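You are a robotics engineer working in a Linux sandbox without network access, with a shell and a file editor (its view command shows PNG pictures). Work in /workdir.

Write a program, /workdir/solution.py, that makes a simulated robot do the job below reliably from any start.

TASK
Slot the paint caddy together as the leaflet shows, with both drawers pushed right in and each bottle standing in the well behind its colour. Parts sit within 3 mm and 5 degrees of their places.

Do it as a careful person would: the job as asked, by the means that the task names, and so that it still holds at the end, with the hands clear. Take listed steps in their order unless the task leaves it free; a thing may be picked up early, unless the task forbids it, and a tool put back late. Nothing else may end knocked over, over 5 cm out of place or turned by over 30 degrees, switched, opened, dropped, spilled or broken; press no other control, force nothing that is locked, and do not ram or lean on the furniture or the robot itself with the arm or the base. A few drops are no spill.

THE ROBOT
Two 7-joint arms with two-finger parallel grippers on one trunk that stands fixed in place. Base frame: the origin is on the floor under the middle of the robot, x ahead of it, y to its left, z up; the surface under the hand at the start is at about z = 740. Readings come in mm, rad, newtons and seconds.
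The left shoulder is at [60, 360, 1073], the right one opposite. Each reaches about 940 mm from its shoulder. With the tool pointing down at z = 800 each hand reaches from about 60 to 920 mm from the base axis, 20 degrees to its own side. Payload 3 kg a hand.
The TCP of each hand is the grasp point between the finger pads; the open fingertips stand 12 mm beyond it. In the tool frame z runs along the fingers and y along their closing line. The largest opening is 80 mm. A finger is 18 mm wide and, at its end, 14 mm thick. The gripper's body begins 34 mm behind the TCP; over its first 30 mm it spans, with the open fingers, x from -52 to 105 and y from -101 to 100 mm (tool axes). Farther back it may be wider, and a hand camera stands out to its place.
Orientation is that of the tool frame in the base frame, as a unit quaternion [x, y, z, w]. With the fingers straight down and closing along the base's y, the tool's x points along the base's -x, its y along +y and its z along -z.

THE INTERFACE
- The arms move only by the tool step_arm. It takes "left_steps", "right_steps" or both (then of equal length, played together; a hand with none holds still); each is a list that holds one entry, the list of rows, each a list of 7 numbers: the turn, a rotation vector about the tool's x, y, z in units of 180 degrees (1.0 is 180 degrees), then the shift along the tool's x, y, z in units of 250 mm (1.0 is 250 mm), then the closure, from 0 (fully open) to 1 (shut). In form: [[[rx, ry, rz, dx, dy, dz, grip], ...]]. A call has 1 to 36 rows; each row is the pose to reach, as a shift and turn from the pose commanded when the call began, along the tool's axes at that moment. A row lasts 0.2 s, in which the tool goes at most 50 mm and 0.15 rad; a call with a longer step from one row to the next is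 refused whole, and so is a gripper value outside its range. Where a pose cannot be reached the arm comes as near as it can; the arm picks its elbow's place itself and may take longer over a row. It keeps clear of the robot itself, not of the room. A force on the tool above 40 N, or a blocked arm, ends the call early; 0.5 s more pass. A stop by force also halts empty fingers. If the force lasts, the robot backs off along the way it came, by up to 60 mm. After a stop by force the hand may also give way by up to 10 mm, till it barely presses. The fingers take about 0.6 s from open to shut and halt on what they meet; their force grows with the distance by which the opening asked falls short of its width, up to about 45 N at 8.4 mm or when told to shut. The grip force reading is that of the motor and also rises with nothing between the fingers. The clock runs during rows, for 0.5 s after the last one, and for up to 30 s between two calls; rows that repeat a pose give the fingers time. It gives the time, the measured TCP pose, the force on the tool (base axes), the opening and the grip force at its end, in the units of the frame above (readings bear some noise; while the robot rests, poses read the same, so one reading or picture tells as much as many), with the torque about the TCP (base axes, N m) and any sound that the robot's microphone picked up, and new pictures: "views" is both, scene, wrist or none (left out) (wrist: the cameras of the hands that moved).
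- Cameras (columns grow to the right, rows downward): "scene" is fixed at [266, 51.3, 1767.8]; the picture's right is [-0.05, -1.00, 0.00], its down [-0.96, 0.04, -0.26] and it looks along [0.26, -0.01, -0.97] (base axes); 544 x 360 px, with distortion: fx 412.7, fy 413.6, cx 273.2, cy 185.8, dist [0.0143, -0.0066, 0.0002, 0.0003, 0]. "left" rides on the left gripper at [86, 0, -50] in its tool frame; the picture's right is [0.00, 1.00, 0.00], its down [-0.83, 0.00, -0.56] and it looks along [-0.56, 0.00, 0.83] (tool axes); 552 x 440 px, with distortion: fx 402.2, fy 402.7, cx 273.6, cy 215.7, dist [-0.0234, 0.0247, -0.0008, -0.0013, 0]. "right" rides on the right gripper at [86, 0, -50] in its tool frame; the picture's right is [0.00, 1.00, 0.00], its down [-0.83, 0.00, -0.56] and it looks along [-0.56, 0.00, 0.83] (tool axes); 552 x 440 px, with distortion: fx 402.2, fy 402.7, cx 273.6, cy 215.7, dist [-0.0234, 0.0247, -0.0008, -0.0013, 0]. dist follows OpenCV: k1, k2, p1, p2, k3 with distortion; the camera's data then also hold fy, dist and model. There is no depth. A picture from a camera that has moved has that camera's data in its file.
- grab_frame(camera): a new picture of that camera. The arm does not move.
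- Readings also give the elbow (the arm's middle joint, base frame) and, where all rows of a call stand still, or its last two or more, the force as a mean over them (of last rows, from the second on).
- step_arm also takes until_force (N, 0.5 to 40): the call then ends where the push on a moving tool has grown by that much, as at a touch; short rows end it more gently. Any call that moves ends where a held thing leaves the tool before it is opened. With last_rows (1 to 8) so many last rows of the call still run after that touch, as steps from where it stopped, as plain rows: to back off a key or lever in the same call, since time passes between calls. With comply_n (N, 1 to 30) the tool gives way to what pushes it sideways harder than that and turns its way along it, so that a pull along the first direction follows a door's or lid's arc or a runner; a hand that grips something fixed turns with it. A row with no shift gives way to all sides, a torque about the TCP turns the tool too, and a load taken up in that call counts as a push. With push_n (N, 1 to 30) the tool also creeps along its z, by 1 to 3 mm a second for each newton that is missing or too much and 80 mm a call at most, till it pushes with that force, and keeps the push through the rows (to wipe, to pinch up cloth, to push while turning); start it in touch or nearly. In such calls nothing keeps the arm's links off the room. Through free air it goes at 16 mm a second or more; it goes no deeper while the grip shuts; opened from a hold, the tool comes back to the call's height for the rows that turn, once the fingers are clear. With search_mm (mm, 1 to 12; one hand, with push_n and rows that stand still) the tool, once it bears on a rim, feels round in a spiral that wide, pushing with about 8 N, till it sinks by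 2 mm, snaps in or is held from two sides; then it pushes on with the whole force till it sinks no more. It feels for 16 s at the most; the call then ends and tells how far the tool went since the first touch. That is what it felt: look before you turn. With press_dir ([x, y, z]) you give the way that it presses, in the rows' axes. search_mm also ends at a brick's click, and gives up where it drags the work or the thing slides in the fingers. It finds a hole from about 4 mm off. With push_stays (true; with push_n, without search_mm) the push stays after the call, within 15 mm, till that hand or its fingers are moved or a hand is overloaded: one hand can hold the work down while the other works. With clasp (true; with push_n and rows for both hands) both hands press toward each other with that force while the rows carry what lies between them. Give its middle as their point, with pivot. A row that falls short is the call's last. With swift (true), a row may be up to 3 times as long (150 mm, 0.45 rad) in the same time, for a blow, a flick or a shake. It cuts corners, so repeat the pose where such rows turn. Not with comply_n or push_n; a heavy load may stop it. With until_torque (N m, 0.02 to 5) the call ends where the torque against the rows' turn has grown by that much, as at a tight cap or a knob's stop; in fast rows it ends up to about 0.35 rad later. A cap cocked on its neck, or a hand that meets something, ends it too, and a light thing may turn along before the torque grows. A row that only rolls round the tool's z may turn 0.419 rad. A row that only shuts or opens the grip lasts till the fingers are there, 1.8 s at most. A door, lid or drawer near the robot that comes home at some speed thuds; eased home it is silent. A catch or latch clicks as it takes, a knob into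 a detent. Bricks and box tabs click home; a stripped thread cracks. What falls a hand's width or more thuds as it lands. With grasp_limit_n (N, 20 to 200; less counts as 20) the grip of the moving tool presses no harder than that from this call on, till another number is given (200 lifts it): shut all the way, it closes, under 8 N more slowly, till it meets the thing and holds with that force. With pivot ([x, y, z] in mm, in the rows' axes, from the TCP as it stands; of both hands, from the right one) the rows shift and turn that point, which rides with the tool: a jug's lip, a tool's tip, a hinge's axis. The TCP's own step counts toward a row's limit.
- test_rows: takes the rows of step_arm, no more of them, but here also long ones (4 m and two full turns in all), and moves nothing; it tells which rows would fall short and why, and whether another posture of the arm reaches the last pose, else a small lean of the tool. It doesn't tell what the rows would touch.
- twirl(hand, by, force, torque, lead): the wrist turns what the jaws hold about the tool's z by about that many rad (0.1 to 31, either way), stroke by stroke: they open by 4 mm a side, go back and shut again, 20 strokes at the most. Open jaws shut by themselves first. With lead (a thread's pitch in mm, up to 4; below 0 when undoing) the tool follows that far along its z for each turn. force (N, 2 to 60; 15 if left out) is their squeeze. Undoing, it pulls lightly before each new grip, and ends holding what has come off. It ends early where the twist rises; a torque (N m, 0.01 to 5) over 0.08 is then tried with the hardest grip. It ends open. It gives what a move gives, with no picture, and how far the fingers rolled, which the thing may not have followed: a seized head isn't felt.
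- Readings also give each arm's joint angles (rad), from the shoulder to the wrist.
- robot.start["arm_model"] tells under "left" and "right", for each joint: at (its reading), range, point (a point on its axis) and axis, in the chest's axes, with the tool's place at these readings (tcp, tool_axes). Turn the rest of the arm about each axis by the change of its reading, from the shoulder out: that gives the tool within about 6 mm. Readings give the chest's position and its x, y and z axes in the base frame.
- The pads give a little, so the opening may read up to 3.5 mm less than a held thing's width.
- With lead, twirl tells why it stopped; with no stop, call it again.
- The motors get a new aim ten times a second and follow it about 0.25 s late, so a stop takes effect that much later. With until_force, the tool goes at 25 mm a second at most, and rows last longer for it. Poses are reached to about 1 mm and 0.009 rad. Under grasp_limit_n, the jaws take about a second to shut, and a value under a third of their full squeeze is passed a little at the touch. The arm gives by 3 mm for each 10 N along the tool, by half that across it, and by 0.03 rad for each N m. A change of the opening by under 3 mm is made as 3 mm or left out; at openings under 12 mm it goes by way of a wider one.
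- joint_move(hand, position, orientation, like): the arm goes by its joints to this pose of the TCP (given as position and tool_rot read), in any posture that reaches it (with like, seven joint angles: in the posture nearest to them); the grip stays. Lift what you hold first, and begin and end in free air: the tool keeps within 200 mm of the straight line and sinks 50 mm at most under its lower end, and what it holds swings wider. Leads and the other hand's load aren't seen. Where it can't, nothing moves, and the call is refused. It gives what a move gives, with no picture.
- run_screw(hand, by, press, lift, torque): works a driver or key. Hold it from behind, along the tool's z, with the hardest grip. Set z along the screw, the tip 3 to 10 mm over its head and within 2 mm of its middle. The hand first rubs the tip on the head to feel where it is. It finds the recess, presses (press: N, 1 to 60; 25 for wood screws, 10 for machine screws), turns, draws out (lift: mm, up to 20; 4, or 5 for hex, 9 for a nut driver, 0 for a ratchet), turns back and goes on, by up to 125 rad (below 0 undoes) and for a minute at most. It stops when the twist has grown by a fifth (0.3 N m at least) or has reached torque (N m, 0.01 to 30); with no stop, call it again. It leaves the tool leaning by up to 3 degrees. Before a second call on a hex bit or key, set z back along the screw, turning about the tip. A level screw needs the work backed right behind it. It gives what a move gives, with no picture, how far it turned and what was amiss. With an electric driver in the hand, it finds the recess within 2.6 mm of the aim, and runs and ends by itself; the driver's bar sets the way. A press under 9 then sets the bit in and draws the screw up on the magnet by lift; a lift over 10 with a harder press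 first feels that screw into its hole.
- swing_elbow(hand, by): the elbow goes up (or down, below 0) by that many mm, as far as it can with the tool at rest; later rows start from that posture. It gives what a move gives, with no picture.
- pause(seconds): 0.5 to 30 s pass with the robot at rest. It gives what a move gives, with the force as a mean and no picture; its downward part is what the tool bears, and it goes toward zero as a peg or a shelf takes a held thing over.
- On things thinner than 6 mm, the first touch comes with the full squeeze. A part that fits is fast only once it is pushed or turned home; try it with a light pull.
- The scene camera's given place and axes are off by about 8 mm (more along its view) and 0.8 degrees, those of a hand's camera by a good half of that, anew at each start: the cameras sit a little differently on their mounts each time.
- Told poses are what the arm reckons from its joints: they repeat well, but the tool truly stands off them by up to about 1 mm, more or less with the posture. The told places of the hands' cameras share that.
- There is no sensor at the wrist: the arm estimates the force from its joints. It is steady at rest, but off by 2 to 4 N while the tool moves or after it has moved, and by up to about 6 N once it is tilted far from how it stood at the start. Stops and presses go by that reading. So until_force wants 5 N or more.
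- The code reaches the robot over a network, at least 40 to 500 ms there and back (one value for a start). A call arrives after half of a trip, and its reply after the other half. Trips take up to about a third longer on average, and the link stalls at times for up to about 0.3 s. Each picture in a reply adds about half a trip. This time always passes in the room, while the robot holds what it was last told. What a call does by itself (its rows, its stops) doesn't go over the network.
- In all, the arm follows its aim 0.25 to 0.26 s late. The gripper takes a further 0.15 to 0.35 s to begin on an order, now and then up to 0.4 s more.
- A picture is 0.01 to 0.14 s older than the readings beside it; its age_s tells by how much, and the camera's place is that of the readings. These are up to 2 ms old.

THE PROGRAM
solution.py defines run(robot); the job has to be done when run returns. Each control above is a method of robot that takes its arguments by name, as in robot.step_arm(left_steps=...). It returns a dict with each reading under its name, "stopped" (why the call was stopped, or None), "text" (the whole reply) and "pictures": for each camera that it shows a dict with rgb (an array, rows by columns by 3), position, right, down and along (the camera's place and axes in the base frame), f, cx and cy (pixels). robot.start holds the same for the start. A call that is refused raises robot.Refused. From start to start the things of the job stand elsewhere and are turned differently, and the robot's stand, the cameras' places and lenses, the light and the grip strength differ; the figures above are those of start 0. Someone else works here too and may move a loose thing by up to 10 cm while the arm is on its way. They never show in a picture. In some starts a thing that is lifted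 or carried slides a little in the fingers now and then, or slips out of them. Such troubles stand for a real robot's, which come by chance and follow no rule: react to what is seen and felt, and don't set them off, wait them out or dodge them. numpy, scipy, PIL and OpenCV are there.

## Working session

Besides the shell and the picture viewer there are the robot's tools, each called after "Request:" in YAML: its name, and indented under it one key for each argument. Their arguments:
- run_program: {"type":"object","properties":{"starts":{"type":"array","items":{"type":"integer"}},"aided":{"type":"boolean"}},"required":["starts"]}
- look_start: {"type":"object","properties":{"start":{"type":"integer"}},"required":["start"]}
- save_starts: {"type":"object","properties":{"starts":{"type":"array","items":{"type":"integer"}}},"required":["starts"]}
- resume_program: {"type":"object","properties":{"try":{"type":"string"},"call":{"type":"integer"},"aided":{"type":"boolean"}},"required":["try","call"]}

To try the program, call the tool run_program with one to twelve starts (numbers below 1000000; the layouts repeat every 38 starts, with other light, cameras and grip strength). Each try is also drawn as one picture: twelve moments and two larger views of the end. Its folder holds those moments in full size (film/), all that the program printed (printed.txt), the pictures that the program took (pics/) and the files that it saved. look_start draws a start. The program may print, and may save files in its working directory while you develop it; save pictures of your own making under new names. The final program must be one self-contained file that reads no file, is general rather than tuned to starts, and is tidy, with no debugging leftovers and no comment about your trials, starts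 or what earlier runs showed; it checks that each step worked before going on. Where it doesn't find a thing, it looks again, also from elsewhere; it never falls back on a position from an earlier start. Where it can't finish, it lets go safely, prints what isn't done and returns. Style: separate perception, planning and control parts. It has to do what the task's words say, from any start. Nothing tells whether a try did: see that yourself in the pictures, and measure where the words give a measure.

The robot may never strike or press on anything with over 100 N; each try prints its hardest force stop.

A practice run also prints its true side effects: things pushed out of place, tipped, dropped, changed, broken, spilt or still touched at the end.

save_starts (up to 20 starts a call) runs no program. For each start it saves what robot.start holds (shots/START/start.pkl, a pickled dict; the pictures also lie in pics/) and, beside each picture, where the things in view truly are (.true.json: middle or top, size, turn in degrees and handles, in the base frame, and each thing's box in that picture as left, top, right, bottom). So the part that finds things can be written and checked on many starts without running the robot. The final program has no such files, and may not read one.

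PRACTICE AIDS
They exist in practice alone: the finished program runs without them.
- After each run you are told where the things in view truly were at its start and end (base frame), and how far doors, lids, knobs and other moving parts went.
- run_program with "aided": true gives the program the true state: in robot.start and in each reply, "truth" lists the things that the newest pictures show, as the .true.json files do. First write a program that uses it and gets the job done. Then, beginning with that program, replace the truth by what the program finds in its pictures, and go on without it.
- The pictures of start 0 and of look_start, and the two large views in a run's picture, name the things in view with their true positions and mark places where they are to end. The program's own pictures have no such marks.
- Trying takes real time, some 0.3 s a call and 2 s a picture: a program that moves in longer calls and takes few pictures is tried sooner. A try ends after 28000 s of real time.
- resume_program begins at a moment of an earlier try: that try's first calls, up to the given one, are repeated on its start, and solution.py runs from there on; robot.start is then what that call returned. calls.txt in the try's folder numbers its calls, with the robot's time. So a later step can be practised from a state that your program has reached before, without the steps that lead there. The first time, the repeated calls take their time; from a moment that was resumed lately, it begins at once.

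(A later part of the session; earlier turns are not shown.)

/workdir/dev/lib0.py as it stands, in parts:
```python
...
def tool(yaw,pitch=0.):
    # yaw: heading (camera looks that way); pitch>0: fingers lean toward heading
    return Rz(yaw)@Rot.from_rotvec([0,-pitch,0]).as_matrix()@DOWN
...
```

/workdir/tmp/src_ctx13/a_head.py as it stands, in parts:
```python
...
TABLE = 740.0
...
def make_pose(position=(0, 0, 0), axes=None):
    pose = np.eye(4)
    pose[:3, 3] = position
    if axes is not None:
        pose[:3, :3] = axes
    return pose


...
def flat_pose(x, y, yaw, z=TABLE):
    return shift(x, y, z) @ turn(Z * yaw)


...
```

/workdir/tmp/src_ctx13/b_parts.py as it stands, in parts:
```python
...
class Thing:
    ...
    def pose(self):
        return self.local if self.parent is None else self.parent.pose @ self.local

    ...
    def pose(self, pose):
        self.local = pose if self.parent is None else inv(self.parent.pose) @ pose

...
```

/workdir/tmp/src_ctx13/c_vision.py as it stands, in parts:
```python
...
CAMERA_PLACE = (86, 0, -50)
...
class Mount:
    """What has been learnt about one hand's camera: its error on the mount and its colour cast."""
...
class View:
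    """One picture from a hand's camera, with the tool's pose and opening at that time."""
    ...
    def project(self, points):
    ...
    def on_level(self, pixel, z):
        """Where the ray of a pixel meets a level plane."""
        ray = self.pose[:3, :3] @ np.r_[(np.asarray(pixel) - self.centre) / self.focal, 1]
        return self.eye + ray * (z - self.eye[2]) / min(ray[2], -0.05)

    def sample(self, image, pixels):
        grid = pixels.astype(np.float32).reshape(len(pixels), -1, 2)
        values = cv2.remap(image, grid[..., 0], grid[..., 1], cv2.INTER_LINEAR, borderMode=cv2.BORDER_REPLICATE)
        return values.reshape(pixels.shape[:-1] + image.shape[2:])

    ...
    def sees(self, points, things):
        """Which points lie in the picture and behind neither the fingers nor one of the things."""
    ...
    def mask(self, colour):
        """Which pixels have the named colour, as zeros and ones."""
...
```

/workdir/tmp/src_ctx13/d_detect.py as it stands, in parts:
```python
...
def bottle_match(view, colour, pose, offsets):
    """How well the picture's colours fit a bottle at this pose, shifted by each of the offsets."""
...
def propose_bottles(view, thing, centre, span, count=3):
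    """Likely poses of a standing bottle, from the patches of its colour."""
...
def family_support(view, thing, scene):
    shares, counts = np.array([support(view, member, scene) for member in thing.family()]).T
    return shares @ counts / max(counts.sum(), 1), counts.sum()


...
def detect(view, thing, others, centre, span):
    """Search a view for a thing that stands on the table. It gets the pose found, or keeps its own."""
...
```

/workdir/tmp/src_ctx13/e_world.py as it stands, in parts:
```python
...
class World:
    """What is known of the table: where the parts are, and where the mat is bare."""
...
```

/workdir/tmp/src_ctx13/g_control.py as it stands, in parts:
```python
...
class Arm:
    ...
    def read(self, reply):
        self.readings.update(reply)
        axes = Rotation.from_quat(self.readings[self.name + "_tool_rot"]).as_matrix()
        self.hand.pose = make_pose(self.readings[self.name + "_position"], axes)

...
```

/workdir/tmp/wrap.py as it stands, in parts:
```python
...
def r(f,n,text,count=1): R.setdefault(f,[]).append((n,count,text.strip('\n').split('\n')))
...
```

```bash
cd /workdir && cat src/d_detect.py
```

```text
COLOURS = ("red", "green", "blue")
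SEARCH_CELL = 1.5
SEARCH_DIRECTIONS = 16
SPACE_CELL = 4.0
RANDOM = np.random.default_rng(0)


def rim_maps(view, low, shape, z):
    """For each direction, how much each cell of a level plane looks like the rim of a lit, pale face."""
    key = (tuple(low), shape, z)
    if key not in view.memo:
        rows, columns = np.mgrid[:shape[0], :shape[1]] * SEARCH_CELL
        pixels = view.project(np.dstack([low[0] + rows, low[1] + columns, np.full(shape, z)]))
        blur = 0.4 * SEARCH_CELL * view.focal[0] / max(view.eye[2] - z, 60)
        image = np.log(view.sample(cv2.GaussianBlur(view.rgb[..., 0], (0, 0), blur), pixels) + 8)
        pale = cv2.dilate(view.sample(view.mask("pale"), pixels), np.ones((3, 3))) * view.in_frame(pixels)
        slope = np.dstack([cv2.Sobel(image, cv2.CV_32F, *order) for order in ((0, 1), (1, 0))]) / 8
        strength = np.clip(np.linalg.norm(slope, axis=2) / 0.08, 0, 1) * pale
        angles = np.arange(SEARCH_DIRECTIONS) * 2 * np.pi / SEARCH_DIRECTIONS
        agree = np.maximum(unit(slope) @ np.array([np.cos(angles), np.sin(angles)]), 0) ** 4
        maps = (cv2.dilate(np.float32(strength * agree[..., k]), np.ones((3, 3))) for k in range(SEARCH_DIRECTIONS))
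        view.memo[key] = [np.ascontiguousarray(image[::2, ::2]) for image in maps]
    return view.memo[key]


def rim_template(thing):
    """Points on the rims that a thing and its seated parts show from above, and the way into each face."""
    eye = 1e6 * Z
    members = [(member.shape, shift(z=TABLE) @ inv(thing.pose) @ member.pose) for member in thing.family()]
    rims = []
    for shape, pose in members:
        points, _, inward = shape.edges(carry(inv(pose), eye), pose[2, :3])
        rims.append(np.c_[carry(pose, points), inward @ pose[:3, :3].T][inward.any(1)])
    rims = np.vstack(rims)
    for shape, pose in members:
        above = carry(inv(pose), rims[:, :3] + 0.3 * rims[:, 3:] + 0.1 * Z)
        rims = rims[~rays_blocked(above, carry(inv(pose), eye), shape.hiding)]
    return rims[np.linspace(0, len(rims) - 1, min(len(rims), 90)).astype(int)]


def propose_by_rims(view, thing, centre, span, count=4):
    """Likely poses of a thing that stands on the table within span of the centre, the best first."""
    rims = rim_template(thing)
    radius = np.linalg.norm(rims[:, :2], axis=1).max()
    step, border = 2 * SEARCH_CELL, 42
    size = 2 * int(span / step) + 1
    low = np.round(centre[:2]) - (size // 2 + border) * step
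    maps = [rim_maps(view, low, (2 * (size + 2 * border),) * 2, round(z)) for z in rims[:, 2]]
    best, best_yaw = np.zeros((2, size, size), np.float32)
    for yaw in np.linspace(0, 2 * np.pi, int(1.3 * radius) + 10, endpoint=False):
        spin = turn(Z * yaw)
        cells = np.round(carry(spin, rims[:, :3])[:, :2] / step).astype(int) + border
        directions = np.round((np.arctan2(rims[:, 4], rims[:, 3]) + yaw) * SEARCH_DIRECTIONS / (2 * np.pi)).astype(int)
        total = np.zeros((size, size), np.float32)
        for level, (row, column), direction in zip(maps, cells, directions):
            total += level[direction % SEARCH_DIRECTIONS][row:row + size, column:column + size]
        best_yaw[total > best] = yaw
        best = np.maximum(best, total)
    peaks = np.argwhere((best == ndimage.maximum_filter(best, 9)) & (best > 0.4 * len(rims)))
    peaks = sorted(peaks, key=lambda cell: -best[tuple(cell)])[:count]
    return [flat_pose(*(low + (cell + border) * step), best_yaw[tuple(cell)] + flip)
            for cell in peaks for flip in (0, np.pi)]


def bottle_match(view, colour, pose, offsets):
    """How well the picture's colours fit a bottle at this pose, shifted by each of the offsets."""
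    eye = carry(inv(pose), view.eye)
    toward = unit(eye * (1, 1, 0))
    across = np.cross(Z, toward)
    own, white = view.mask(colour), view.mask("white")
    bands = [(own, ((12, 6, 0), (12, 12, 0), (12, 38, 0), (12, 43, 0), (10.5, 49, 0.5))),
             (white, ((9, 57, 0), (9, 61, 0), (7, 65.5, 1.3), (4.3, 72, 0.1), (1.5, 78, 9))),
             (np.maximum(own, white), ((12, 20, 0), (12, 30, 0)))]
    scores = []
    for image, rings in bands:
        spokes = [np.cos(a) * toward + np.sin(a) * across for a in (-0.8, 0, 0.8)]
        points = np.array([r * spoke + z * Z for r, z, _ in rings for spoke in spokes])
        normals = unit([spoke + slope * Z for _, _, slope in rings for spoke in spokes])
        weights = np.maximum((normals * unit(eye - points)).sum(1), 0.01)
        pixels = view.project(carry(pose, points) + offsets[:, None])
        scores.append((view.sample(image, pixels) * view.in_frame(pixels, 0)) @ weights / weights.sum())
    beside = np.array([side * 16 * across + z * Z for side in (-1, 1) for z in (6, 25, 42)])
    outside = 1 - view.sample(own, view.project(carry(pose, beside) + offsets[:, None])).mean(1)
    return np.sqrt(scores[0] * scores[1]) * (0.7 + 0.3 * scores[2]) * outside


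def propose_bottles(view, thing, centre, span, count=3):
    """Likely poses of a standing bottle, from the patches of its colour."""
    _, _, stats, middles = cv2.connectedComponentsWithStats(view.mask(thing.colour).astype(np.uint8))
    grid = np.array([(x, y, 0) for x in range(-36, 37, 3) for y in range(-36, 37, 3)], float)
    found = []
    for pixel in middles[1:][stats[1:, cv2.CC_STAT_AREA] > 20]:
        pose = flat_pose(*view.on_level(pixel, TABLE + 30)[:2], 0)
        if np.abs(pose[:2, 3] - centre[:2]).max() < span + 30:
            scores = bottle_match(view, thing.colour, pose, grid)
            found.append((scores.max(), shift(*grid[scores > scores.max() - 0.01].mean(0)) @ pose))
    return [pose for score, pose in sorted(found, key=lambda f: -f[0])[:count] if score > 0.5]


def patch(view, image, thing, points, scene):
    """The mean of a picture at those of a thing's points that are in sight, or None."""
    points = carry(thing.pose, points)
    seen = view.sees(points, scene)
    return view.sample(image, view.project(points[seen])[None])[0].mean(0) if seen.sum() >= 2 else None


def bottle_colour(view, bottle, scene):
    """The share of a bottle's visible body, above and below the label, that has its colour."""
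    points = np.vstack([np.c_[circle(12, sides=12), np.full(12, z)] for z in (6, 12, 38, 43)])
    facing = (points * (1, 1, 0) / 12 * unit(carry(inv(bottle.pose), view.eye) - points)).sum(1) > 0.2
    share = patch(view, view.mask(bottle.colour), bottle, points[facing], scene) if facing.any() else None
    return 1.0 if share is None else share


def dot_colours(view, top, scene):
    """The colour of the dot before each well, or None where it is hidden or is none of the three."""
    colours = []
    for x in WELL_X:
        points = np.c_[circle(2.5, x, DOT_Y, 6), np.full(6, PLATE)]
        red, blue, _ = tint if (tint := patch(view, view.tint, top, points, scene)) is not None else (0.2, -0.2, 0)
        colours.append("red" if red > 0.5 else "blue" if blue > 0.05 and red < 0 else "green" if red < -0.08 else None)
    return colours


def drawer_attitude(views, drawer, scene):
    """Of the poses with a drawer's outline, the one whose open side and white front the views bear out best."""
    band = np.array([(x, 0, z) for x in (-29, 29) for z in (8, 21, 34)]
                    + [(x, 0, z) for x in (-27.5, 27.5) for z in (0, 42)])
    front = np.vstack([band - 31.5 * Y, [(x, -33, z) for x in (-15, 15) for z in (12, 26)]])
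    before, merits = drawer.pose, np.array([0.06, 0, 0, 0])
    poses = [before @ shift(z=21) @ turn(np.pi * axis) @ shift(z=-21) for axis in (0 * X, X, Y, Z)]
    for (k, drawer.pose), view in itertools.product(enumerate(poses), views):
        edges = agreement(view, drawer, scene)[0]
        wood, *ends = (patch(view, view.tint, drawer, points, scene) for points in (band, front, front * (1, -1, 1)))
        white = [0 if wood is None or end is None else (wood - end) @ (1, -1, 0) for end in ends]
        merits[k] += (2 * edges.sum() - len(edges)) / 250 + white[0] - white[1]
    drawer.pose = before
    return poses[merits.argmax()]


def is_turned_about(view, thing, scene):
    """Whether a view shows a board the other way round, which leaves its outline and most other edges in place."""
    before, tallies = thing.pose, []
    for thing.pose in before @ spins(2):
        agree = np.concatenate([agreement(view, member, scene)[0] for member in thing.family()])
        tallies.append((agree.sum(), (~agree).sum()))
    thing.pose = before
    (hits, misses), (turned_hits, turned_misses) = tallies
    return turned_hits > hits + 10 and turned_misses < misses


def looks_right(view, thing, scene):
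    """Tests that tell a part from those with a like outline, and its front from its back."""
    def tint(points):
        return patch(view, view.tint, thing, np.array(points, float), scene)

    kind = thing.shape.kind
    if thing.shape in BOARDS and is_turned_about(view, thing, scene):
        return False
    if kind == "bottle":
        return bottle_match(view, thing.colour, thing.pose, np.zeros((1, 3)))[0] > 0.6
    if kind == "drawer" and thing.upright:
        front, back = (tint([(x, y, 42) for x in (-24, -20, -16, 16, 20, 24)]) for y in (-31.5, 31.5))
        white = front is not None and back is not None and (back - front) @ (1, -1, 0) > 0.04
        return white and np.allclose(drawer_attitude([view], thing, scene), thing.pose)
    if kind == "base" and not thing.children:
        slot, board = (tint([(x, y, BASE_HEIGHT) for y in (-12, -4, 4)]) for x in (0, 12))
        return slot is not None and board is not None and board[2] - slot[2] > 0.3
    return True


def family_support(view, thing, scene):
    shares, counts = np.array([support(view, member, scene) for member in thing.family()]).T
    return shares @ counts / max(counts.sum(), 1), counts.sum()


def overlaps(thing, others):
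    """Whether a thing is where another one is already known to be."""
    for other in others:
        near = carry(inv(other.pose) @ thing.pose, thing.shape.corners.mean(0))
        low, high = other.shape.corners.min(0), other.shape.corners.max(0)
        if other.root() is not thing and ((near > low - 1) & (near < high + 1)).all():
            return True
    return False


def detect(view, thing, others, centre, span):
    """Search a view for a thing that stands on the table. It gets the pose found, or keeps its own."""
    before, scene = thing.pose, others + thing.family()
    best = (0.0, before)
    for pose in (propose_bottles if thing.shape is BOTTLE else propose_by_rims)(view, thing, centre, span):
        thing.pose = pose
        fit([view], [thing], scene, [ON_TABLE if view.mount.error.any() else ROUGHLY_ON_TABLE], (4, 2.5, 1.5, 0.8))
        share, count = family_support(view, thing, scene)
        enough = count >= (20 if thing.shape is BOTTLE else 0.6 * len(rim_template(thing)))
        if enough and share > best[0] and not overlaps(thing, others) and looks_right(view, thing, scene):
            best = (share, thing.pose)
    found = best[0] > (0.5 if thing.shape is BOTTLE else 0.7)
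    thing.pose = best[1] if found else before
    return found


def calibrate_roughly(views, things, scene):
    """Fit a camera's error on its mount, and the things' poses, to where each of its views by itself shows them."""
    mount, sightings = views[0].mount, []
    mount.error = np.zeros(6)
    for view, thing in itertools.product(views, things):
        before, others = thing.pose, [other for other in scene if other.root() is not thing]
        if view.in_frame(view.project(before[:3, 3]), -40) and detect(view, thing, others, before[:3, 3], 30):
            if gap(thing.pose, before)[1] < rad(10):
                sightings.append((view, thing, view.project(carry(thing.pose, thing.shape.corners))))
        thing.pose = before
    starts = [(*thing.pose[:2, 3], np.degrees(yaw_of(thing.pose))) for thing in things]

    def errors(state):
        mount.error = state[:6] * MOUNT_SPREAD
        for thing, (x, y, yaw) in zip(things, starts + state[6:].reshape(-1, 3)):
            thing.pose = flat_pose(x, y, rad(yaw))
        misses = [view.project(carry(thing.pose, thing.shape.corners)) - pixels for view, thing, pixels in sightings]
        return np.concatenate([state[:6], state[6:] / 30, *map(np.ravel, misses)])

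    errors(optimize.least_squares(errors, np.zeros(6 + 3 * len(things)), loss="soft_l1", max_nfev=40).x)


def silhouette(view, things):
    image = np.zeros(view.rgb.shape[:2], np.uint8)
    for thing in things:
        for points in carry(thing.pose, thing.shape.corners).reshape(-1, 8, 3):
            cv2.fillConvexPoly(image, cv2.convexHull(view.project(points).round().astype(np.int32)), 1)
    return cv2.dilate(image, np.ones((5, 5)))


def evidence(views, colour, grid, others, room):
    """For each point of a grid in space, how much the views speak for something unknown of this colour there."""
    total = np.zeros(grid.shape[:-1])
    for view in views:
        pixels, rays = view.project(grid), grid - view.eye
        ground = view.eye + rays * (TABLE - view.eye[2]) / rays[..., 2:]
        known = silhouette(view, [other for other in others if other.shape is not HOLDER and colour == "birch"])
        explained = (view.sample(known, pixels) > 0) | (room(ground) < 4)
        seen = np.array([view.sees(points.reshape(-1, 3), others) for points in grid]).reshape(total.shape)
        total += seen * np.where(view.sample(view.mask(colour), pixels) > 0.5, np.where(explained, 0.2, 1), -2)
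    for other in others:
        local = carry(inv(other.pose), grid)
        for low, high in other.shape.boxes:
            total[((local > low + 2) & (local < high - 2)).all(-1)] = -2
    return np.where(room(grid) < 4, np.minimum(total, 0), total)


def propose_in_space(views, thing, others, centre, room, count=16):
    """Likely poses, in any attitude, of a thing near the centre: those that best fill its colour in all views."""
    low = np.r_[centre[:2] - 160, TABLE - SPACE_CELL]
    grid = low + SPACE_CELL * np.moveaxis(np.indices((81, 81, 38)), 0, -1)
    others = [other for other in others if np.linalg.norm(other.pose[:2, 3] - centre[:2]) < 330]
    field = evidence(views, thing.colour or "birch", grid, others, room)
    if thing.shape is BOTTLE:
        layers = [(field, np.array([(*p, z) for p in circle(7, sides=4) for z in (3, 11, 39, 45)])),
                  (evidence(views, "white", grid, others, room), np.outer((25, 57, 63, 73), Z))]
    else:
        layers = [(field, thing.shape.filling()), (-0.6 * np.maximum(field, 0), thing.shape.girdle())]
    middle = (thing.shape.corners.min(0) + thing.shape.corners.max(0)) / 2

    def scores(places, attitudes):
        total = -0.02 * places[:, 2]
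        for values, points in layers:
            cells = ((points - middle) @ attitudes.as_matrix().swapaxes(1, 2) + places[:, None] - low) / SPACE_CELL
            filled = ndimage.map_coordinates(values, cells.reshape(-1, 3).T, order=1, cval=-4)
            total += filled.reshape(len(places), -1).mean(1)
        return total

    likely = ndimage.gaussian_filter(np.maximum(field, 0) ** 2, 2).ravel().argsort()[-2500:]
    places, attitudes = np.tile(grid.reshape(-1, 3)[likely], (16, 1)), Rotation.random(16 * len(likely), RANDOM)
    for spread in np.geomspace(1, 0.1, 30):
        # At first the best of all guesses are kept, and then the best of each one's variations.
        merits = scores(places, attitudes)
        best = merits.argsort()[-150:] if spread == 1 else merits.reshape(150, -1).argmax(1) + 12 * np.arange(150)
        steps = spread * RANDOM.normal(size=(150 * 12, 6)) * (np.arange(150 * 12) % 12 > 0)[:, None]
        places = places[best.repeat(12)] + 5 * steps[:, :3]
        attitudes = Rotation.from_rotvec(0.2 * steps[:, 3:]) * attitudes[best.repeat(12)]
    poses = []
    for k in 12 * np.argsort(-merits[best]):
        pose = make_pose(places[k], attitudes[k].as_matrix()) @ shift(*-middle)
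        if len(poses) < count and all(thing.shape.mismatch(pose, other) > 4 + len(poses) for other in poses):
            poses.append(pose)
    return poses


def detect_in_space(views, thing, others, guesses):
    """Try guesses at the pose of a thing that may have fallen anyhow. It gets the pose found, or keeps its own."""
    before, scene = thing.pose, others + [thing]
    best = (0.0, before)
    for pose, flip in itertools.product([before, *guesses], spins(2 if thing.shape is TOP else 1)):
        thing.pose = pose @ flip
        fit(views, [thing], scene, [ANYHOW], (5, 3, 2, 1.2, 0.8))
        if thing.shape is DRAWER:
            thing.pose = drawer_attitude(views, thing, scene)
            fit(views, [thing], scene, [ANYHOW], (2, 1.2, 0.8))
        shares, counts = np.array([support(view, thing, scene) for view in views]).T
        share = shares @ counts / (counts.sum() + 15)
        if share > best[0] and not overlaps(thing, others) and any(looks_right(view, thing, scene) for view in views):
            best = (share, thing.pose)
    found = best[0] > (0.5 if thing.shape is BOTTLE else 0.62)
    thing.pose = best[1] if found else before
    return found


def likeliest_spot(views, thing, others, room):
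    """Where on the table the views show the most of a thing's colour that nothing known explains."""
    grid = (FLOOR_PLAN + 12 * Z)[:, :, None]
    field = ndimage.gaussian_filter(np.maximum(evidence(views, thing.colour or "birch", grid, others, room), 0), 3)
    return FLOOR_PLAN.reshape(-1, 3)[field.argmax()]


def leaflet_pose(x, y, yaw):
    return flat_pose(x, y, yaw) @ turn(-X * LEAFLET_LEAN)


def detect_leaflet(views, leaflet):
    """Find the lower edge of the leaflet: the long straight border where the mat gives way to white card."""
    xs, ys = np.arange(600, 1150, 3.0), np.arange(-420, 421, 3.0)
    ground = np.dstack([*np.meshgrid(xs, ys, indexing="ij"), np.full((len(xs), len(ys)), TABLE)])
    border = np.zeros(ground.shape[:2], np.float32)
    for view in views:
        before, behind = view.project(ground - 4 * X), view.project(ground + 4 * X)
        edge = view.sample(view.mask("mat"), before) * view.sample(view.mask("white"), behind)
        border = np.maximum(border, edge * view.in_frame(behind))
    best = (0.0, None)
    for slope in np.linspace(-0.2, 0.2, 41):
        sheared = np.array([np.roll(border[:, k], -round(slope * y / 3)) for k, y in enumerate(ys)]).T
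        scores = ndimage.uniform_filter(sheared, (2, 140), mode="constant")
        row, column = np.unravel_index(scores.argmax(), scores.shape)
        if scores[row, column] > best[0]:
            best = (scores[row, column], leaflet_pose(xs[row] + slope * ys[column], ys[column], -np.pi / 2 - slope))
    if best[0] > 0.35:
        leaflet.pose = best[1]
    return best[0] > 0.35
```

```bash
cd /workdir && python - <<'E'
import glob,cv2,numpy as np
def mont(fs,cols,out,size=(368,293)):
    t=[]
    for f in fs:
        im=cv2.resize(cv2.imread(f),size,interpolation=cv2.INTER_AREA); cv2.putText(im,f.split('/')[1][-3:]+' '+f.split('/')[-1][:-4],(4,14),0,0.5,(0,255,255),1); t.append(im)
    while len(t)%cols: t.append(np.zeros_like(t[0]))
    cv2.imwrite(out,np.vstack([np.hstack(t[i:i+cols]) for i in range(0,len(t),cols)]))
a='runs/055_start500049/pics/';b='runs/055_start500059/pics/'
mont([a+n+'.png' for n in('200_right','207_right','210_right','212_right')]+[b+n+'.png' for n in('000_left','000_scene','015_left','017_left','020_left','024_left','026_left','029_left')],4,'tmp/b.png')
E
cat dev/hooks.py
```

```text
# ---- dev hooks ----
import pickle, sys, time, traceback, base64, zlib
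np.set_printoptions(precision=2, suppress=True, linewidth=200)
RESUME = None
_LOG = open('log.txt', 'w'); _N = [0]; _T = [0.0]; _VIEWS = []; _JOB = [None]; _TRUTH = []
def log(*a):
    _LOG.write(f'{_N[0]:4d} {_T[0]:6.1f} ' + ' '.join(map(str, a)) + '\n'); _LOG.flush()
def chain():
    f = sys._getframe(2); out = []
    while f and f.f_code.co_name != 'run':
        n = f.f_code.co_name
        if not n.startswith('_') and n not in ('<lambda>', 'follow', 'command', '<listcomp>', '<genexpr>'): out.append(n)
        f = f.f_back
    return '>'.join(out[::-1][-4:])
class _Proxy:
    def __init__(s, r): s.r = r; s.start = r.start; s.Refused = r.Refused
    def __getattr__(s, name):
        f = getattr(s.r, name)
        def _call(**k):
            rep = f(**k); _N[0] += 1; _T[0] = rep.get('t', _T[0])
            h = k.get('camera') or k.get('hand') or ('left' if 'left_steps' in k else 'right')
            if h == 'scene': h = 'left'
            if name != 'grab_frame':
                rows = len(k[h + '_steps'][0]) if h + '_steps' in k else name
                snd = [v for kk, v in rep.items() if 'sound' in kk and v]
                log(h[0], chain(), rows, np.round(rep[h + '_position'], 1).tolist(), 'F', np.round(rep[h + '_contact_force']).astype(int).tolist(), 'w', rep[h + '_grip_width'], (rep['stopped'] or '')[:40], *snd, 'J', np.round(rep[h + '_joint angles'], 1).tolist())
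            extra = [l for l in rep['text'].splitlines() if not l.startswith(('t:', 'left_', 'right_', 'chest', 'truth', 'picture')) and 'force on the tool changed' not in l and 'joints allow' not in l]
            if name != 'grab_frame' and extra: log('TEXT', ' | '.join(extra)[:400], rep[h + '_joint angles'])
            if 'truth' in rep: _TRUTH.append((_N[0], rep['truth']))
            return rep
        return _call
def _snap(w): return [(k, t.pose.copy()) for k, t in enumerate(w.parts) if t in w.scene()]
_look0 = Arm.look
def _look(a):
    v = _look0(a)
    _VIEWS.append([a.name, f'{_N[0]} {chain()}', _N[0], v.told, v.tool, v.opening, v.focal, v.centre, v.distortion, a.mount.error.copy(), a.mount.cast, _snap(_JOB[0].world), None, _state(_JOB[0])])
    return v
Arm.look = _look
_jl0 = Job.look
def _jl(s, arm, *a, **k):
    before = {t: t.pose for t in s.world.scene()}; loc = arm.held.local if arm.held else None; c0 = time.process_time()
    out = _jl0(s, arm, *a, **k); _VIEWS[-1][12] = _snap(s.world)
    msg = [f'{t.name}:{gap(before[t], t.pose)[0]:.1f}/{np.degrees(gap(before[t], t.pose)[1]):.1f}' if t in before else f'{t.name}:FOUND{t.pose[:2, 3].round()}' for t in out[1]]
    if arm.held and loc is not None:
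        d = inv(arm.pose) @ arm.held.pose @ inv(loc); msg.append(f'HELD {arm.held.name} d={arm.held.local[:3, 3] - loc[:3, 3]} r={np.degrees(twist(d))} sup={np.round(family_support(out[0], arm.held, s.world.scene()), 2)}')
    log(arm.name[0], 'LOOK', chain(), *msg, 'missing ' + str([t.name for t in s.world.missing]) if s.world.missing else '', f'cpu{time.process_time() - c0:.1f}')
    return out
Job.look = _jl
_tr0 = World.track
def _tr(w, view, thing, prior, *a, **k):
    p0 = thing.pose; out = _tr0(w, view, thing, prior, *a, **k)
    if sys._getframe(1).f_code.co_name == 'is_seated':
        d = inv(p0) @ thing.pose; log('CONFIRM', thing.name, out, d[:3, 3], np.degrees(twist(d)), np.round(family_support(view, thing, w.scene()), 2))
    return out
World.track = _tr
_sf0 = World.search_fallen
def _sf(w, views, thing, centre):
    _sf0(w, views, thing, centre); log('SPACE', thing.name, 'MISSING' if thing in w.missing else 'fallen' if thing.fallen else thing.parent and thing.parent.name, thing.pose[:3, 3], 'tilt', np.degrees(np.arccos(np.clip(thing.pose[2, 2],-1,1))).round())
World.search_fallen = _sf
_pk0 = Job.pick
def _pk(s, thing, plan):
    log('PICK', thing.name, '%.1f' % plan.cost, *[f'{L.arm.name[0]} w{L.grasp.width} lean {np.degrees(np.arccos(np.clip(-(L.source @ L.grasp.pose)[2, 2],-1,1))):.0f}>{np.degrees(np.arccos(np.clip(-(L.goal @ L.grasp.pose)[2, 2],-1,1))):.0f} tcp {L.grasp.pose[:3, 3].round()}' for L in plan.legs()]); return _pk0(s, thing, plan)
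Job.pick = _pk
_df0 = drawer_front
def drawer_front(*a):
    out = _df0(*a); log('FRONT', out); return out
_sb0 = Setback.__init__
def _sb(s, *a):
    log('SETBACK', chain(), *a); Exception.__init__(s, *a)
Setback.__init__ = _sb
def _state(j):
    w = j.world; hands = [a.hand for a in j.arms]; allp = w.parts + hands
    idx = lambda t: None if t is None else allp.index(t)
    return dict(parts=[(idx(t.parent), t.local.copy(), [idx(c) for c in t.children]) for t in allp], fallen=[t.fallen for t in allp], missing=[idx(t) for t in w.missing], bare=np.packbits(w.bare), votes=w.dot_votes.copy(),
        leaf=(w.leaflet.pose, w.leaflet.shape.boxes[0][:, 0]), arms=[(a.mount.error.copy(), a.mount.cast, a.aim, a.asked_opening, a.grasp and vars(a.grasp)) for a in j.arms],
        site=w.site, once=set(j.once_done))
def _restore(j, st):
    w = j.world; allp = w.parts + [a.hand for a in j.arms]
    for t, (p, loc, ch) in zip(allp, st['parts']):
        t.parent = None if p is None else allp[p]; t.children = [allp[c] for c in ch]
        if t in w.parts: t.local = loc
    w.missing = [allp[k] for k in st['missing']]; w.bare = np.unpackbits(st['bare'])[:w.bare.size].reshape(w.bare.shape).astype(bool); w.dot_votes = st['votes']
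    w.leaflet.pose = st['leaf'][0]; w.leaflet.shape = leaflet_shape(tuple(st['leaf'][1]))
    for a, (e, c, aim, op, g) in zip(j.arms, st['arms']): a.mount.error, a.mount.cast, a.aim, a.asked_opening, a.grasp = e, c, aim, op, g and Grasp(**g)
    w.site = st.get('site', st['kept'][0] if st.get('kept') else None); j.once_done = st.get('once', {'survey of the table', 'placing of the holder'})
    for t, f in zip(allp, st.get('fallen', [])): t.fallen = f
_STATES = {}
def _mark(name):
    f0 = getattr(Job, name)
    def _f(s, *a, **k):
        _STATES[_N[0]] = _state(s); log('=====', name); return f0(s, *a, **k)
    setattr(Job, name, _f)
for _name in ('fit_part', 'site_base', 'fit_drawer', 'recover', 'inspect', 'bring_holder_near', 'make_room', 'park', 'push'):
    if hasattr(Job, _name): _mark(_name)
_gb0 = Job.get_bearings
def _gb(s):
    if RESUME: return
    _gb0(s)
    for a in s.arms: log('MOUNT', a.name, a.mount.error[:3], np.degrees(a.mount.error[3:]))
    for t in s.world.standing(): log('AT', t.name, t.pose[:3, 3], np.degrees(yaw_of(t.pose)).round(1))
    log('LEAF', s.world.leaflet.pose[:2, 3], s.world.leaflet.shape.boxes[0][:, 0])
Job.get_bearings = _gb
def run(robot):
    p = _Proxy(robot)
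    if RESUME: p.start = {**pickle.loads(zlib.decompress(base64.b64decode(RESUME[2]))), **{k: v for k, v in robot.start.items() if k != 'pictures'}}; Arm.view_of0 = Arm.view_of; Arm.view_of = lambda s, r: Arm.view_of0(s, r) if 'pictures' in r else None
    job = _JOB[0] = Job(p)
    if RESUME: _N[0] = RESUME[0]; _restore(job, pickle.loads(zlib.decompress(base64.b64decode(RESUME[1]))))
    try:
        if 'TEST' in globals(): TEST(job)
        else: job.run()
    except Exception:
        log(traceback.format_exc()); print(traceback.format_exc()[-600:])
    finally:
        for t in job.world.scene(): log('END', t.name, t.parent and t.parent.name, t.pose[:3, 3], np.degrees(yaw_of(t.pose)).round(1))
        pickle.dump(dict(views=_VIEWS, states=_STATES, truth=_TRUTH, static={k: p.start[k] for k in ('arm_model', 'chest position', 'chest axes')}), open('rec.pkl', 'wb'))
```

View /workdir/tmp/b.png

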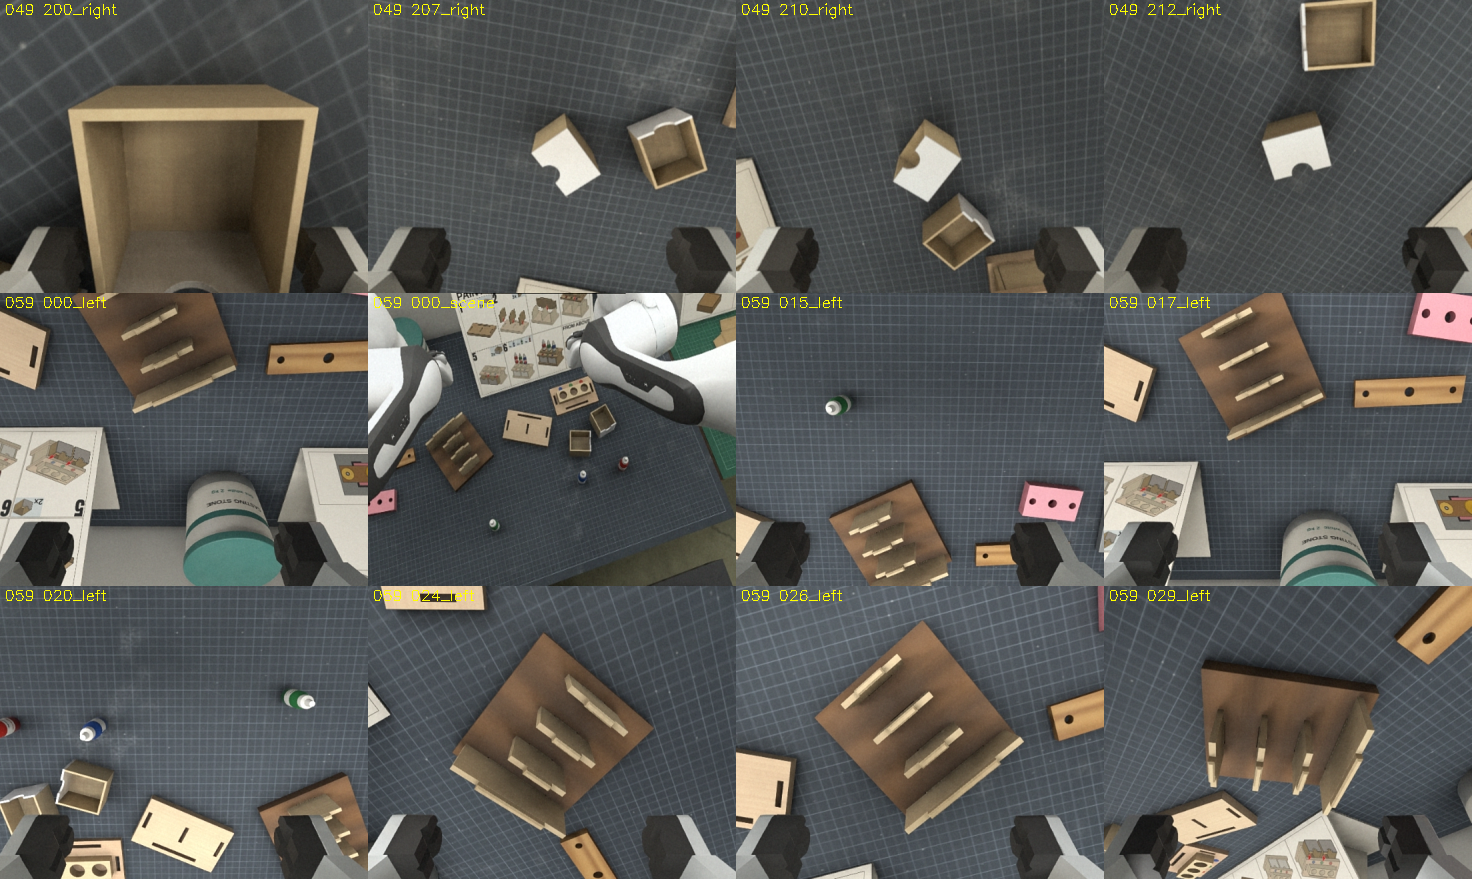

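```bash
cd /workdir && sed -n 1,118p src/c_vision.py; cat runs/055_start500059/pics/015_left.json | tr -d ' \n'; echo; sed -n '/def discover/,/def map_mat/p' src/e_world.py | head -90
```

```text
# ======================================================================================
# Perception
# ======================================================================================

CAMERA_PLACE = (86, 0, -50)
MOUNT_SPREAD = np.repeat((6, rad(0.7)), 3)


class Mount:
    """What has been learnt about one hand's camera: its error on the mount and its colour cast."""

    def __init__(self):
        self.error = np.zeros(6)
        self.cast = None


def finger_boxes(opening):
    half = opening / 2
    return np.array([b for s in (-1, 1) for b in (box(19, (s * half, s * (half + 15)), (-8, 12)),
                                                  box(22, (s * half, s * (half + 22)), (-20, -8)),
                                                  box(22, (s * half, s * (half + 27)), (-36, -20)))])


class View:
    """One picture from a hand's camera, with the tool's pose and opening at that time."""

    def __init__(self, picture, mount, tool, opening):
        self.rgb = picture["rgb"].astype(np.float32)
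        axes = np.c_[picture["right"], picture["down"], picture["along"]]
        self.told = make_pose(carry(tool, CAMERA_PLACE), Rotation.from_matrix(axes).as_matrix())
        self.focal = np.array([picture["f"], picture.get("fy", picture["f"])])
        self.centre = np.array([picture["cx"], picture["cy"]])
        self.distortion = picture.get("dist", np.zeros(5))
        self.mount, self.tool, self.opening = mount, tool, opening
        self.error = np.zeros(6)
        self.memo = {}

    @property
    def pose(self):
        return self.told @ nudge(self.mount.error + self.error)

    @property
    def eye(self):
        return self.pose[:3, 3]

    def project(self, points):
        local = carry(inv(self.pose), points)
        x, y = np.moveaxis(np.clip(local[..., :2] / np.maximum(local[..., 2:], 1), -1.5, 1.5), -1, 0)
        k1, k2, p1, p2, k3 = self.distortion
        r2 = x * x + y * y
        radial = 1 + r2 * (k1 + r2 * (k2 + r2 * k3))
        bent = np.stack([x * radial + 2 * p1 * x * y + p2 * (r2 + 2 * x * x),
                         y * radial + 2 * p2 * x * y + p1 * (r2 + 2 * y * y)], -1)
        return bent * self.focal + self.centre

    def on_level(self, pixel, z):
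        """Where the ray of a pixel meets a level plane."""
        ray = self.pose[:3, :3] @ np.r_[(np.asarray(pixel) - self.centre) / self.focal, 1]
        return self.eye + ray * (z - self.eye[2]) / min(ray[2], -0.05)

    def sample(self, image, pixels):
        grid = pixels.astype(np.float32).reshape(len(pixels), -1, 2)
        values = cv2.remap(image, grid[..., 0], grid[..., 1], cv2.INTER_LINEAR, borderMode=cv2.BORDER_REPLICATE)
        return values.reshape(pixels.shape[:-1] + image.shape[2:])

    def in_frame(self, pixels, margin=4):
        return ((pixels > margin) & (pixels < np.array(self.rgb.shape[1::-1]) - 1 - margin)).all(-1)

    def sees(self, points, things):
        """Which points lie in the picture and behind neither the fingers nor one of the things."""
        seen = self.in_frame(self.project(points))
        fingers = finger_boxes(self.opening) + np.array([[-1.5], [1.5]])
        for pose, boxes in [(self.tool, fingers)] + [(t.pose, t.shape.hiding) for t in things]:
            if seen.any():
                back = inv(pose)
                seen[seen] = ~rays_blocked(carry(back, points[seen]), carry(back, self.eye), boxes)
        return seen

    @property
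    def tint(self):
        """Per pixel: log red over green and log blue over green, both relative to the mat, and log brightness."""
        if "tint" not in self.memo:
            logs = np.log(cv2.GaussianBlur(self.rgb, (0, 0), 1) + 4)
            tint = np.dstack([logs[..., 0] - logs[..., 1], logs[..., 2] - logs[..., 1], logs.mean(2)])
            if self.mount.cast is None:
                values = tint[::4, ::4].reshape(-1, 3)
                for spread in (9, 0.12, 0.06):
                    middle = np.median(values, axis=0)
                    values = values[np.abs(values - middle)[:, :2].max(1) < spread]
                self.mount.cast = np.median(values, axis=0)
            self.memo["tint"] = tint - self.mount.cast.astype(np.float32)
        return self.memo["tint"]

    def mask(self, colour):
        """Which pixels have the named colour, as zeros and ones."""
        if colour not in self.memo:
            red, blue, light = np.moveaxis(self.tint, 2, 0)
            tests = {"red": lambda: (red > 0.65) & (blue > -0.55),
                     "green": lambda: (red < -0.25) & (blue < -0.25),
                     "blue": lambda: (blue > 0.3) & (red < -0.1),
                     "white": lambda: (light > 0.2) & (red - blue < 0.36) & (red - blue > 0.08) | (light > 0.75) & (
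                         np.abs(red - blue) < 0.3),
                     "pale": lambda: (red - blue > 0.2) | (light > 0.55),
                     "birch": lambda: ((red - blue > 0.16) | (light > 0.55)) & (2 * red + blue < 0.21) & (red > -0.05),
                     "mat": lambda: (np.abs(red) < 0.09) & (np.abs(blue) < 0.11) & (np.abs(red - blue) < 0.13) & (
                         light < 0.6)}
            self.memo[colour] = tests[colour]().astype(np.float32)
        return self.memo[colour]


def find_edges(view, thing, scene, reach):
    """Look within reach (mm) of each visible model edge for the edge in the picture.

    Returns the model points (in the world), the edges' normals in the picture, how far along these the
    edges were found (pixels), a weight that is 0 where there is none, and which are rims of lit faces.
    """
    pose = thing.pose
    points, tangents, inward = thing.shape.edges(carry(inv(pose), view.eye), pose[2, :3])
{"position":[376.6,238.9,1142.3],"right":[-0.0008,1.0,-0.0003],"down":[0.9692,0.0008,0.2465],"along":[0.2465,-0.0002,-0.9692],"f":402.2,"cx":273.6,"cy":215.7,"fy":402.7,"dist":[-0.0234,0.0247,-0.0008,-0.0013,0],"model":"radial","age_s":0.077}
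    def discover(self, views, things):
        """Search whole views for those of the things that are missing."""
        for view, thing in itertools.product(views, things):
            if thing in self.missing:
                self.search(view, thing, view.on_level(view.centre, TABLE), 300)

    def calibrate(self, views):
        """Fit one camera's error on its mount, together with the wooden parts that its views show.

        Returns the views that bear the result out.
        """
        things, scene = [t for t in self.standing() if t.shape is not BOTTLE], self.scene()
        if not things:
            return []
        priors, pairs = [ON_TABLE] * len(things), list(itertools.product(views, things))
        calibrate_roughly(views, things, scene)
        fit(views, things, scene, priors, (5, 3, 1.5), calibrate=True)
        moved = [pair for pair in pairs if family_support(*pair, scene)[0] < 0.5]
        fit(views, things, scene, priors, (1.5, 0.8, 0.8), calibrate=True, skip=moved)
        return [pair[0] for pair in pairs if (np.array(family_support(*pair, scene)) > (0.7, 50)).all()]

    def map_mat(self, views):
```

```bash
cd /workdir && cat > dev/offview.py <<'E'
"""Views from a clean run's saved pictures (no rec.pkl needed)."""
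import sys,json,glob,cv2,numpy as np
exec(''.join(open(f).read() for f in sorted(glob.glob('/workdir/src/*.py'))))
def load(path,mount,opening=80):
    p=json.load(open(path+'.json')); p['rgb']=cv2.imread(path+'.png')[...,::-1]
    cam=Rotation.from_matrix(np.c_[p['right'],p['down'],p['along']]).as_matrix()
    inT=Rotation.from_matrix(np.c_[(0,1,0),(-0.829,0,-0.559),(-0.559,0,0.829)]).as_matrix()
    R=cam@inT.T; tool=make_pose(np.array(p['position'])-R@np.array(CAMERA_PLACE),R)
    return View(p,mount,tool,opening)
E
cat > tmp/g.py <<'E'
exec(open('/workdir/dev/offview.py').read())
np.set_printoptions(precision=2,suppress=True,linewidth=200)
d='runs/055_start500059/pics/'
m={'left':Mount(),'right':Mount()}
for h in m: load(d+'009_right' if h=='right' else d+'000_left',m[h]).tint; print(h,m[h].cast)
tiles=[]
for first in ('000_left','015_left','017_left','020_left','024_left','032_left'):
    mm=Mount(); load(d+first,mm).tint; print(first,mm.cast)
w=World(); g=[b for b in w.bottles if b.colour=='green'][0]
for n in ('015_left','020_left'):
    v=load(d+n,m['left']); true=flat_pose(422,134,0)
    grid=np.array([(x,y,0) for x in range(-15,16) for y in range(-15,16)],float)
    s=bottle_match(v,'green',true,grid); print(n,'match',s.max(),grid[s.argmax()],'props',[p[:2,3] for p in propose_bottles(v,g,v.on_level(v.centre,TABLE),300)],'detect',detect(v,g,[],v.on_level(v.centre,TABLE),300),g.pose[:2,3], family_support(v,g,[g]))
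    c=v.project(np.array([422,134,780.])).astype(int); sl=np.s_[c[1]-30:c[1]+30,c[0]-35:c[0]+35]
    tiles.append(np.hstack([v.rgb[sl][...,::-1]]+[np.dstack([v.mask(k)[sl]*255]*3) for k in('green','white')]))
cv2.imwrite('tmp/b.png',cv2.resize(np.vstack(tiles).astype(np.uint8),None,fx=4,fy=4,interpolation=cv2.INTER_NEAREST))
E
python tmp/g.py
```

```text
left [ 0.02 -0.06  4.93]
right [ 0.03 -0.08  5.16]
000_left [ 0.02 -0.06  4.93]
015_left [-0.07  0.06  4.45]
017_left [-0.07  0.06  4.42]
020_left [-0.07  0.06  4.5 ]
024_left [-0.08  0.06  4.4 ]
032_left [-0.07  0.06  4.4 ]
015_left match 0.0 [-15. -15.   0.] props [] detect False [0. 0.] (np.float64(0.0), np.float64(0.0))
020_left match 0.0 [-15. -15.   0.] props [] detect False [0. 0.] (np.float64(0.0), np.float64(0.0))
```

View /workdir/tmp/b.png

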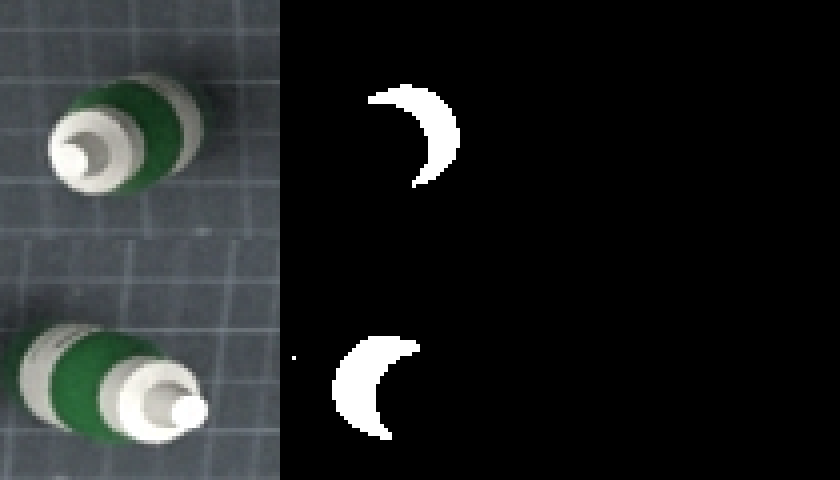

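```bash
cd /workdir && cat > tmp/g2.py <<'E'
exec(open('/workdir/dev/offview.py').read())
np.set_printoptions(precision=2,suppress=True,linewidth=200)
def logs(v):
    l=np.log(cv2.GaussianBlur(v.rgb,(0,0),1)+4); return np.dstack([l[...,0]-l[...,1],l[...,2]-l[...,1],l.mean(2)])
def settle(values):
    for spread in (9,0.12,0.06):
        middle=np.median(values,axis=0); values=values[np.abs(values-middle)[:,:2].max(1)<spread]
    return np.median(values,axis=0),len(values)
pts=np.array([(x,y,TABLE) for x in range(300,800,5) for y in range(-400,400,5)],float)
rows=[]
for d in sorted(glob.glob('runs/0[2-5]*_start*')):
    for h in('left','right'):
        fs=sorted(glob.glob(d+f'/pics/*_{h}.png'),key=lambda p:int(p.split('/')[-1].split('_')[0]))
        if len(fs)<12 or not fs[0].split('/')[-1].startswith('000'): continue
        vs=[load(f[:-4],Mount()) for f in fs[:4]]
        if abs(vs[1].tool[2,3]-1065)>30: continue
        L=[logs(v) for v in vs]
        old=settle(L[0][::4,::4].reshape(-1,3))[0]
        vals=np.vstack([v.sample(l,v.project(pts[v.sees(pts,[])])[None])[0] for v,l in zip(vs,L) if v.sees(pts,[]).any()])
        new,n=settle(vals)
        rows.append((d,h,old,new,n/len(vals)))
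diff=np.array([r[2]-r[3] for r in rows]); print(len(rows),'median diff',np.median(diff,0),'p5/95',np.percentile(diff,[5,95],axis=0),'min inlier share',min(r[4] for r in rows))
for k in np.argsort(-np.abs(diff[:,:2]).max(1))[:14]: print(*rows[k])
E
time python tmp/g2.py; grep -n "cast" src/*.py; sed -n '/def search_fallen/,/def is_/p' src/e_world.py | head -50
```

```text
428 median diff [-0.    0.   -0.02] p5/95 [[-0.   -0.   -0.11]
 [ 0.    0.    0.07]] min inlier share 0.6356780959113939
runs/030_start43 left [-0.   -0.03  4.94] [-0.1   0.1   4.45] 0.737249429078914
runs/055_start500059 left [ 0.02 -0.06  4.93] [-0.07  0.06  4.47] 0.7487781036168133
runs/045_start131 left [ 0.01 -0.02  4.95] [-0.08  0.09  4.49] 0.740577602327031
runs/055_start500056 left [ 0.02 -0.06  5.07] [-0.07  0.06  4.66] 0.7372795969773299
runs/045_start130 left [ 0.   -0.04  5.17] [-0.08  0.08  4.52] 0.7627004786296079
runs/044_start118 left [-0.08  0.11  4.56] [-0.08  0.11  4.53] 0.7113883937413349
runs/046_start138 left [-0.11  0.12  4.55] [-0.11  0.12  4.67] 0.7219736087205967
runs/041_start91 left [-0.12  0.08  4.55] [-0.12  0.07  4.65] 0.7932467973190803
runs/042_start103 left [-0.12  0.12  4.59] [-0.12  0.11  4.62] 0.7090971064990153
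runs/054_start500046 left [-0.11  0.11  4.56] [-0.11  0.1   4.57] 0.7176000329665801
runs/036_start23 left [-0.1   0.13  4.44] [-0.1   0.13  4.62] 0.7435633367662204
runs/053_start500033 left [-0.13  0.13  4.42] [-0.13  0.13  4.47] 0.7165915311544034
runs/044_start112 left [-0.1   0.14  4.45] [-0.1   0.13  4.51] 0.7323192981017589
runs/022_start23 left [-0.1   0.13  4.44] [-0.1   0.13  4.6 ] 0.7448008895111806
src/c_vision.py:10:    """What has been learnt about one hand's camera: its error on the mount and its colour cast."""
src/c_vision.py:14:        self.cast = None
src/c_vision.py:85:            if self.mount.cast is None:
src/c_vision.py:90:                self.mount.cast = np.median(values, axis=0)
src/c_vision.py:91:            self.memo["tint"] = tint - self.mount.cast.astype(np.float32)
src/f_plan.py:45:        ways = np.hstack([own, np.broadcast_to(np.eye(3), own.shape), unit(np.cross(own + 1e-6 * X, Z))]).swapaxes(1, 2)
    def search_fallen(self, views, thing, centre):
        """Look near the centre for a missing part that may lie anyhow, or may be in a place of its own after all."""
        if thing in (self.holder, self.base):
            return
        places = [(frame, place) for frame in (self.holder, self.base) for place in self.empty_places(thing, frame)]
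        guesses = [shift(z=z) @ frame.pose @ place for frame, place in places for z in (0, TAB)]
        guesses += propose_in_space(views, thing, self.scene(), centre, self.room)
        if detect_in_space(views, thing, self.scene(), guesses):
            self.missing.remove(thing)
            thing.fallen = thing.shape.kind == "panel" or not thing.upright or abs(thing.pose[2, 3] - TABLE) > 2.5 or (
                thing.shape.mismatch(thing.pose, flat_pose(*thing.pose[:2, 3], yaw_of(thing.pose))) > 4)
            for frame, place in places:
                if thing.shape.mismatch(thing.pose, frame.pose @ place) < 3.5:
                    thing.seat(frame, place)

    def track(self, view, thing, prior):
        """Refit a thing where it is thought to be. Returns whether it is there, or None if the view cannot tell."""
        before, scene = thing.pose, self.scene()
        count = family_support(view, thing, scene)[1]
        if count < 14:
            return None
        fit([view], [thing], scene, [16 * prior], (1.5, 0.8))
        near, share = thing.pose, family_support(view, thing, scene)[0]
        if share < (0.75 if thing.shape is BOTTLE else 0.92):
            thing.pose = before
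            fit([view], [thing], scene, [prior])
            wide_share = family_support(view, thing, scene)[0]
            thing.pose, share = (thing.pose, wide_share) if wide_share > share + 0.06 else (near, share)
        if thing.shape is BOTTLE:
            share = min(share + 0.2, 1.5 * bottle_colour(view, thing, scene))
        if share > 0.6:
            return True
        thing.pose = before
        return False if count >= (30 if thing.shape is BOTTLE else 50) and share < 0.45 else None

    def track_held(self, view, thing):
        """Refit a held part. It may have slid down or swung between the pads, which shows in its crosswise edges.

        Returns whether some pose fits well, or None if the view cannot tell.
        """
        before, tool, scene, is_round = thing.pose, thing.parent.pose, self.scene(), thing.shape is BOTTLE
        if family_support(view, thing, scene)[1] < 14:
            return None
        near, wide = ((0.4, 0.4), (0.2, 0.3)) if is_round else ((0.75, 1), (1.5, 3))
        edge_on = thing.shape.kind == "panel"
        doubt, good_enough, lead = (4, 0.75, 0.14) if edge_on else (1, 0.85, 0.1)

        def refit(spread, reaches):
            # Seen edge on, a slight error in a panel's apparent thickness would pass for a shift along the view.
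            # So its lengthwise edges are only let tell where it is between the pads.
real	0m49.507s
user	0m46.473s
sys	0m0.729s
```

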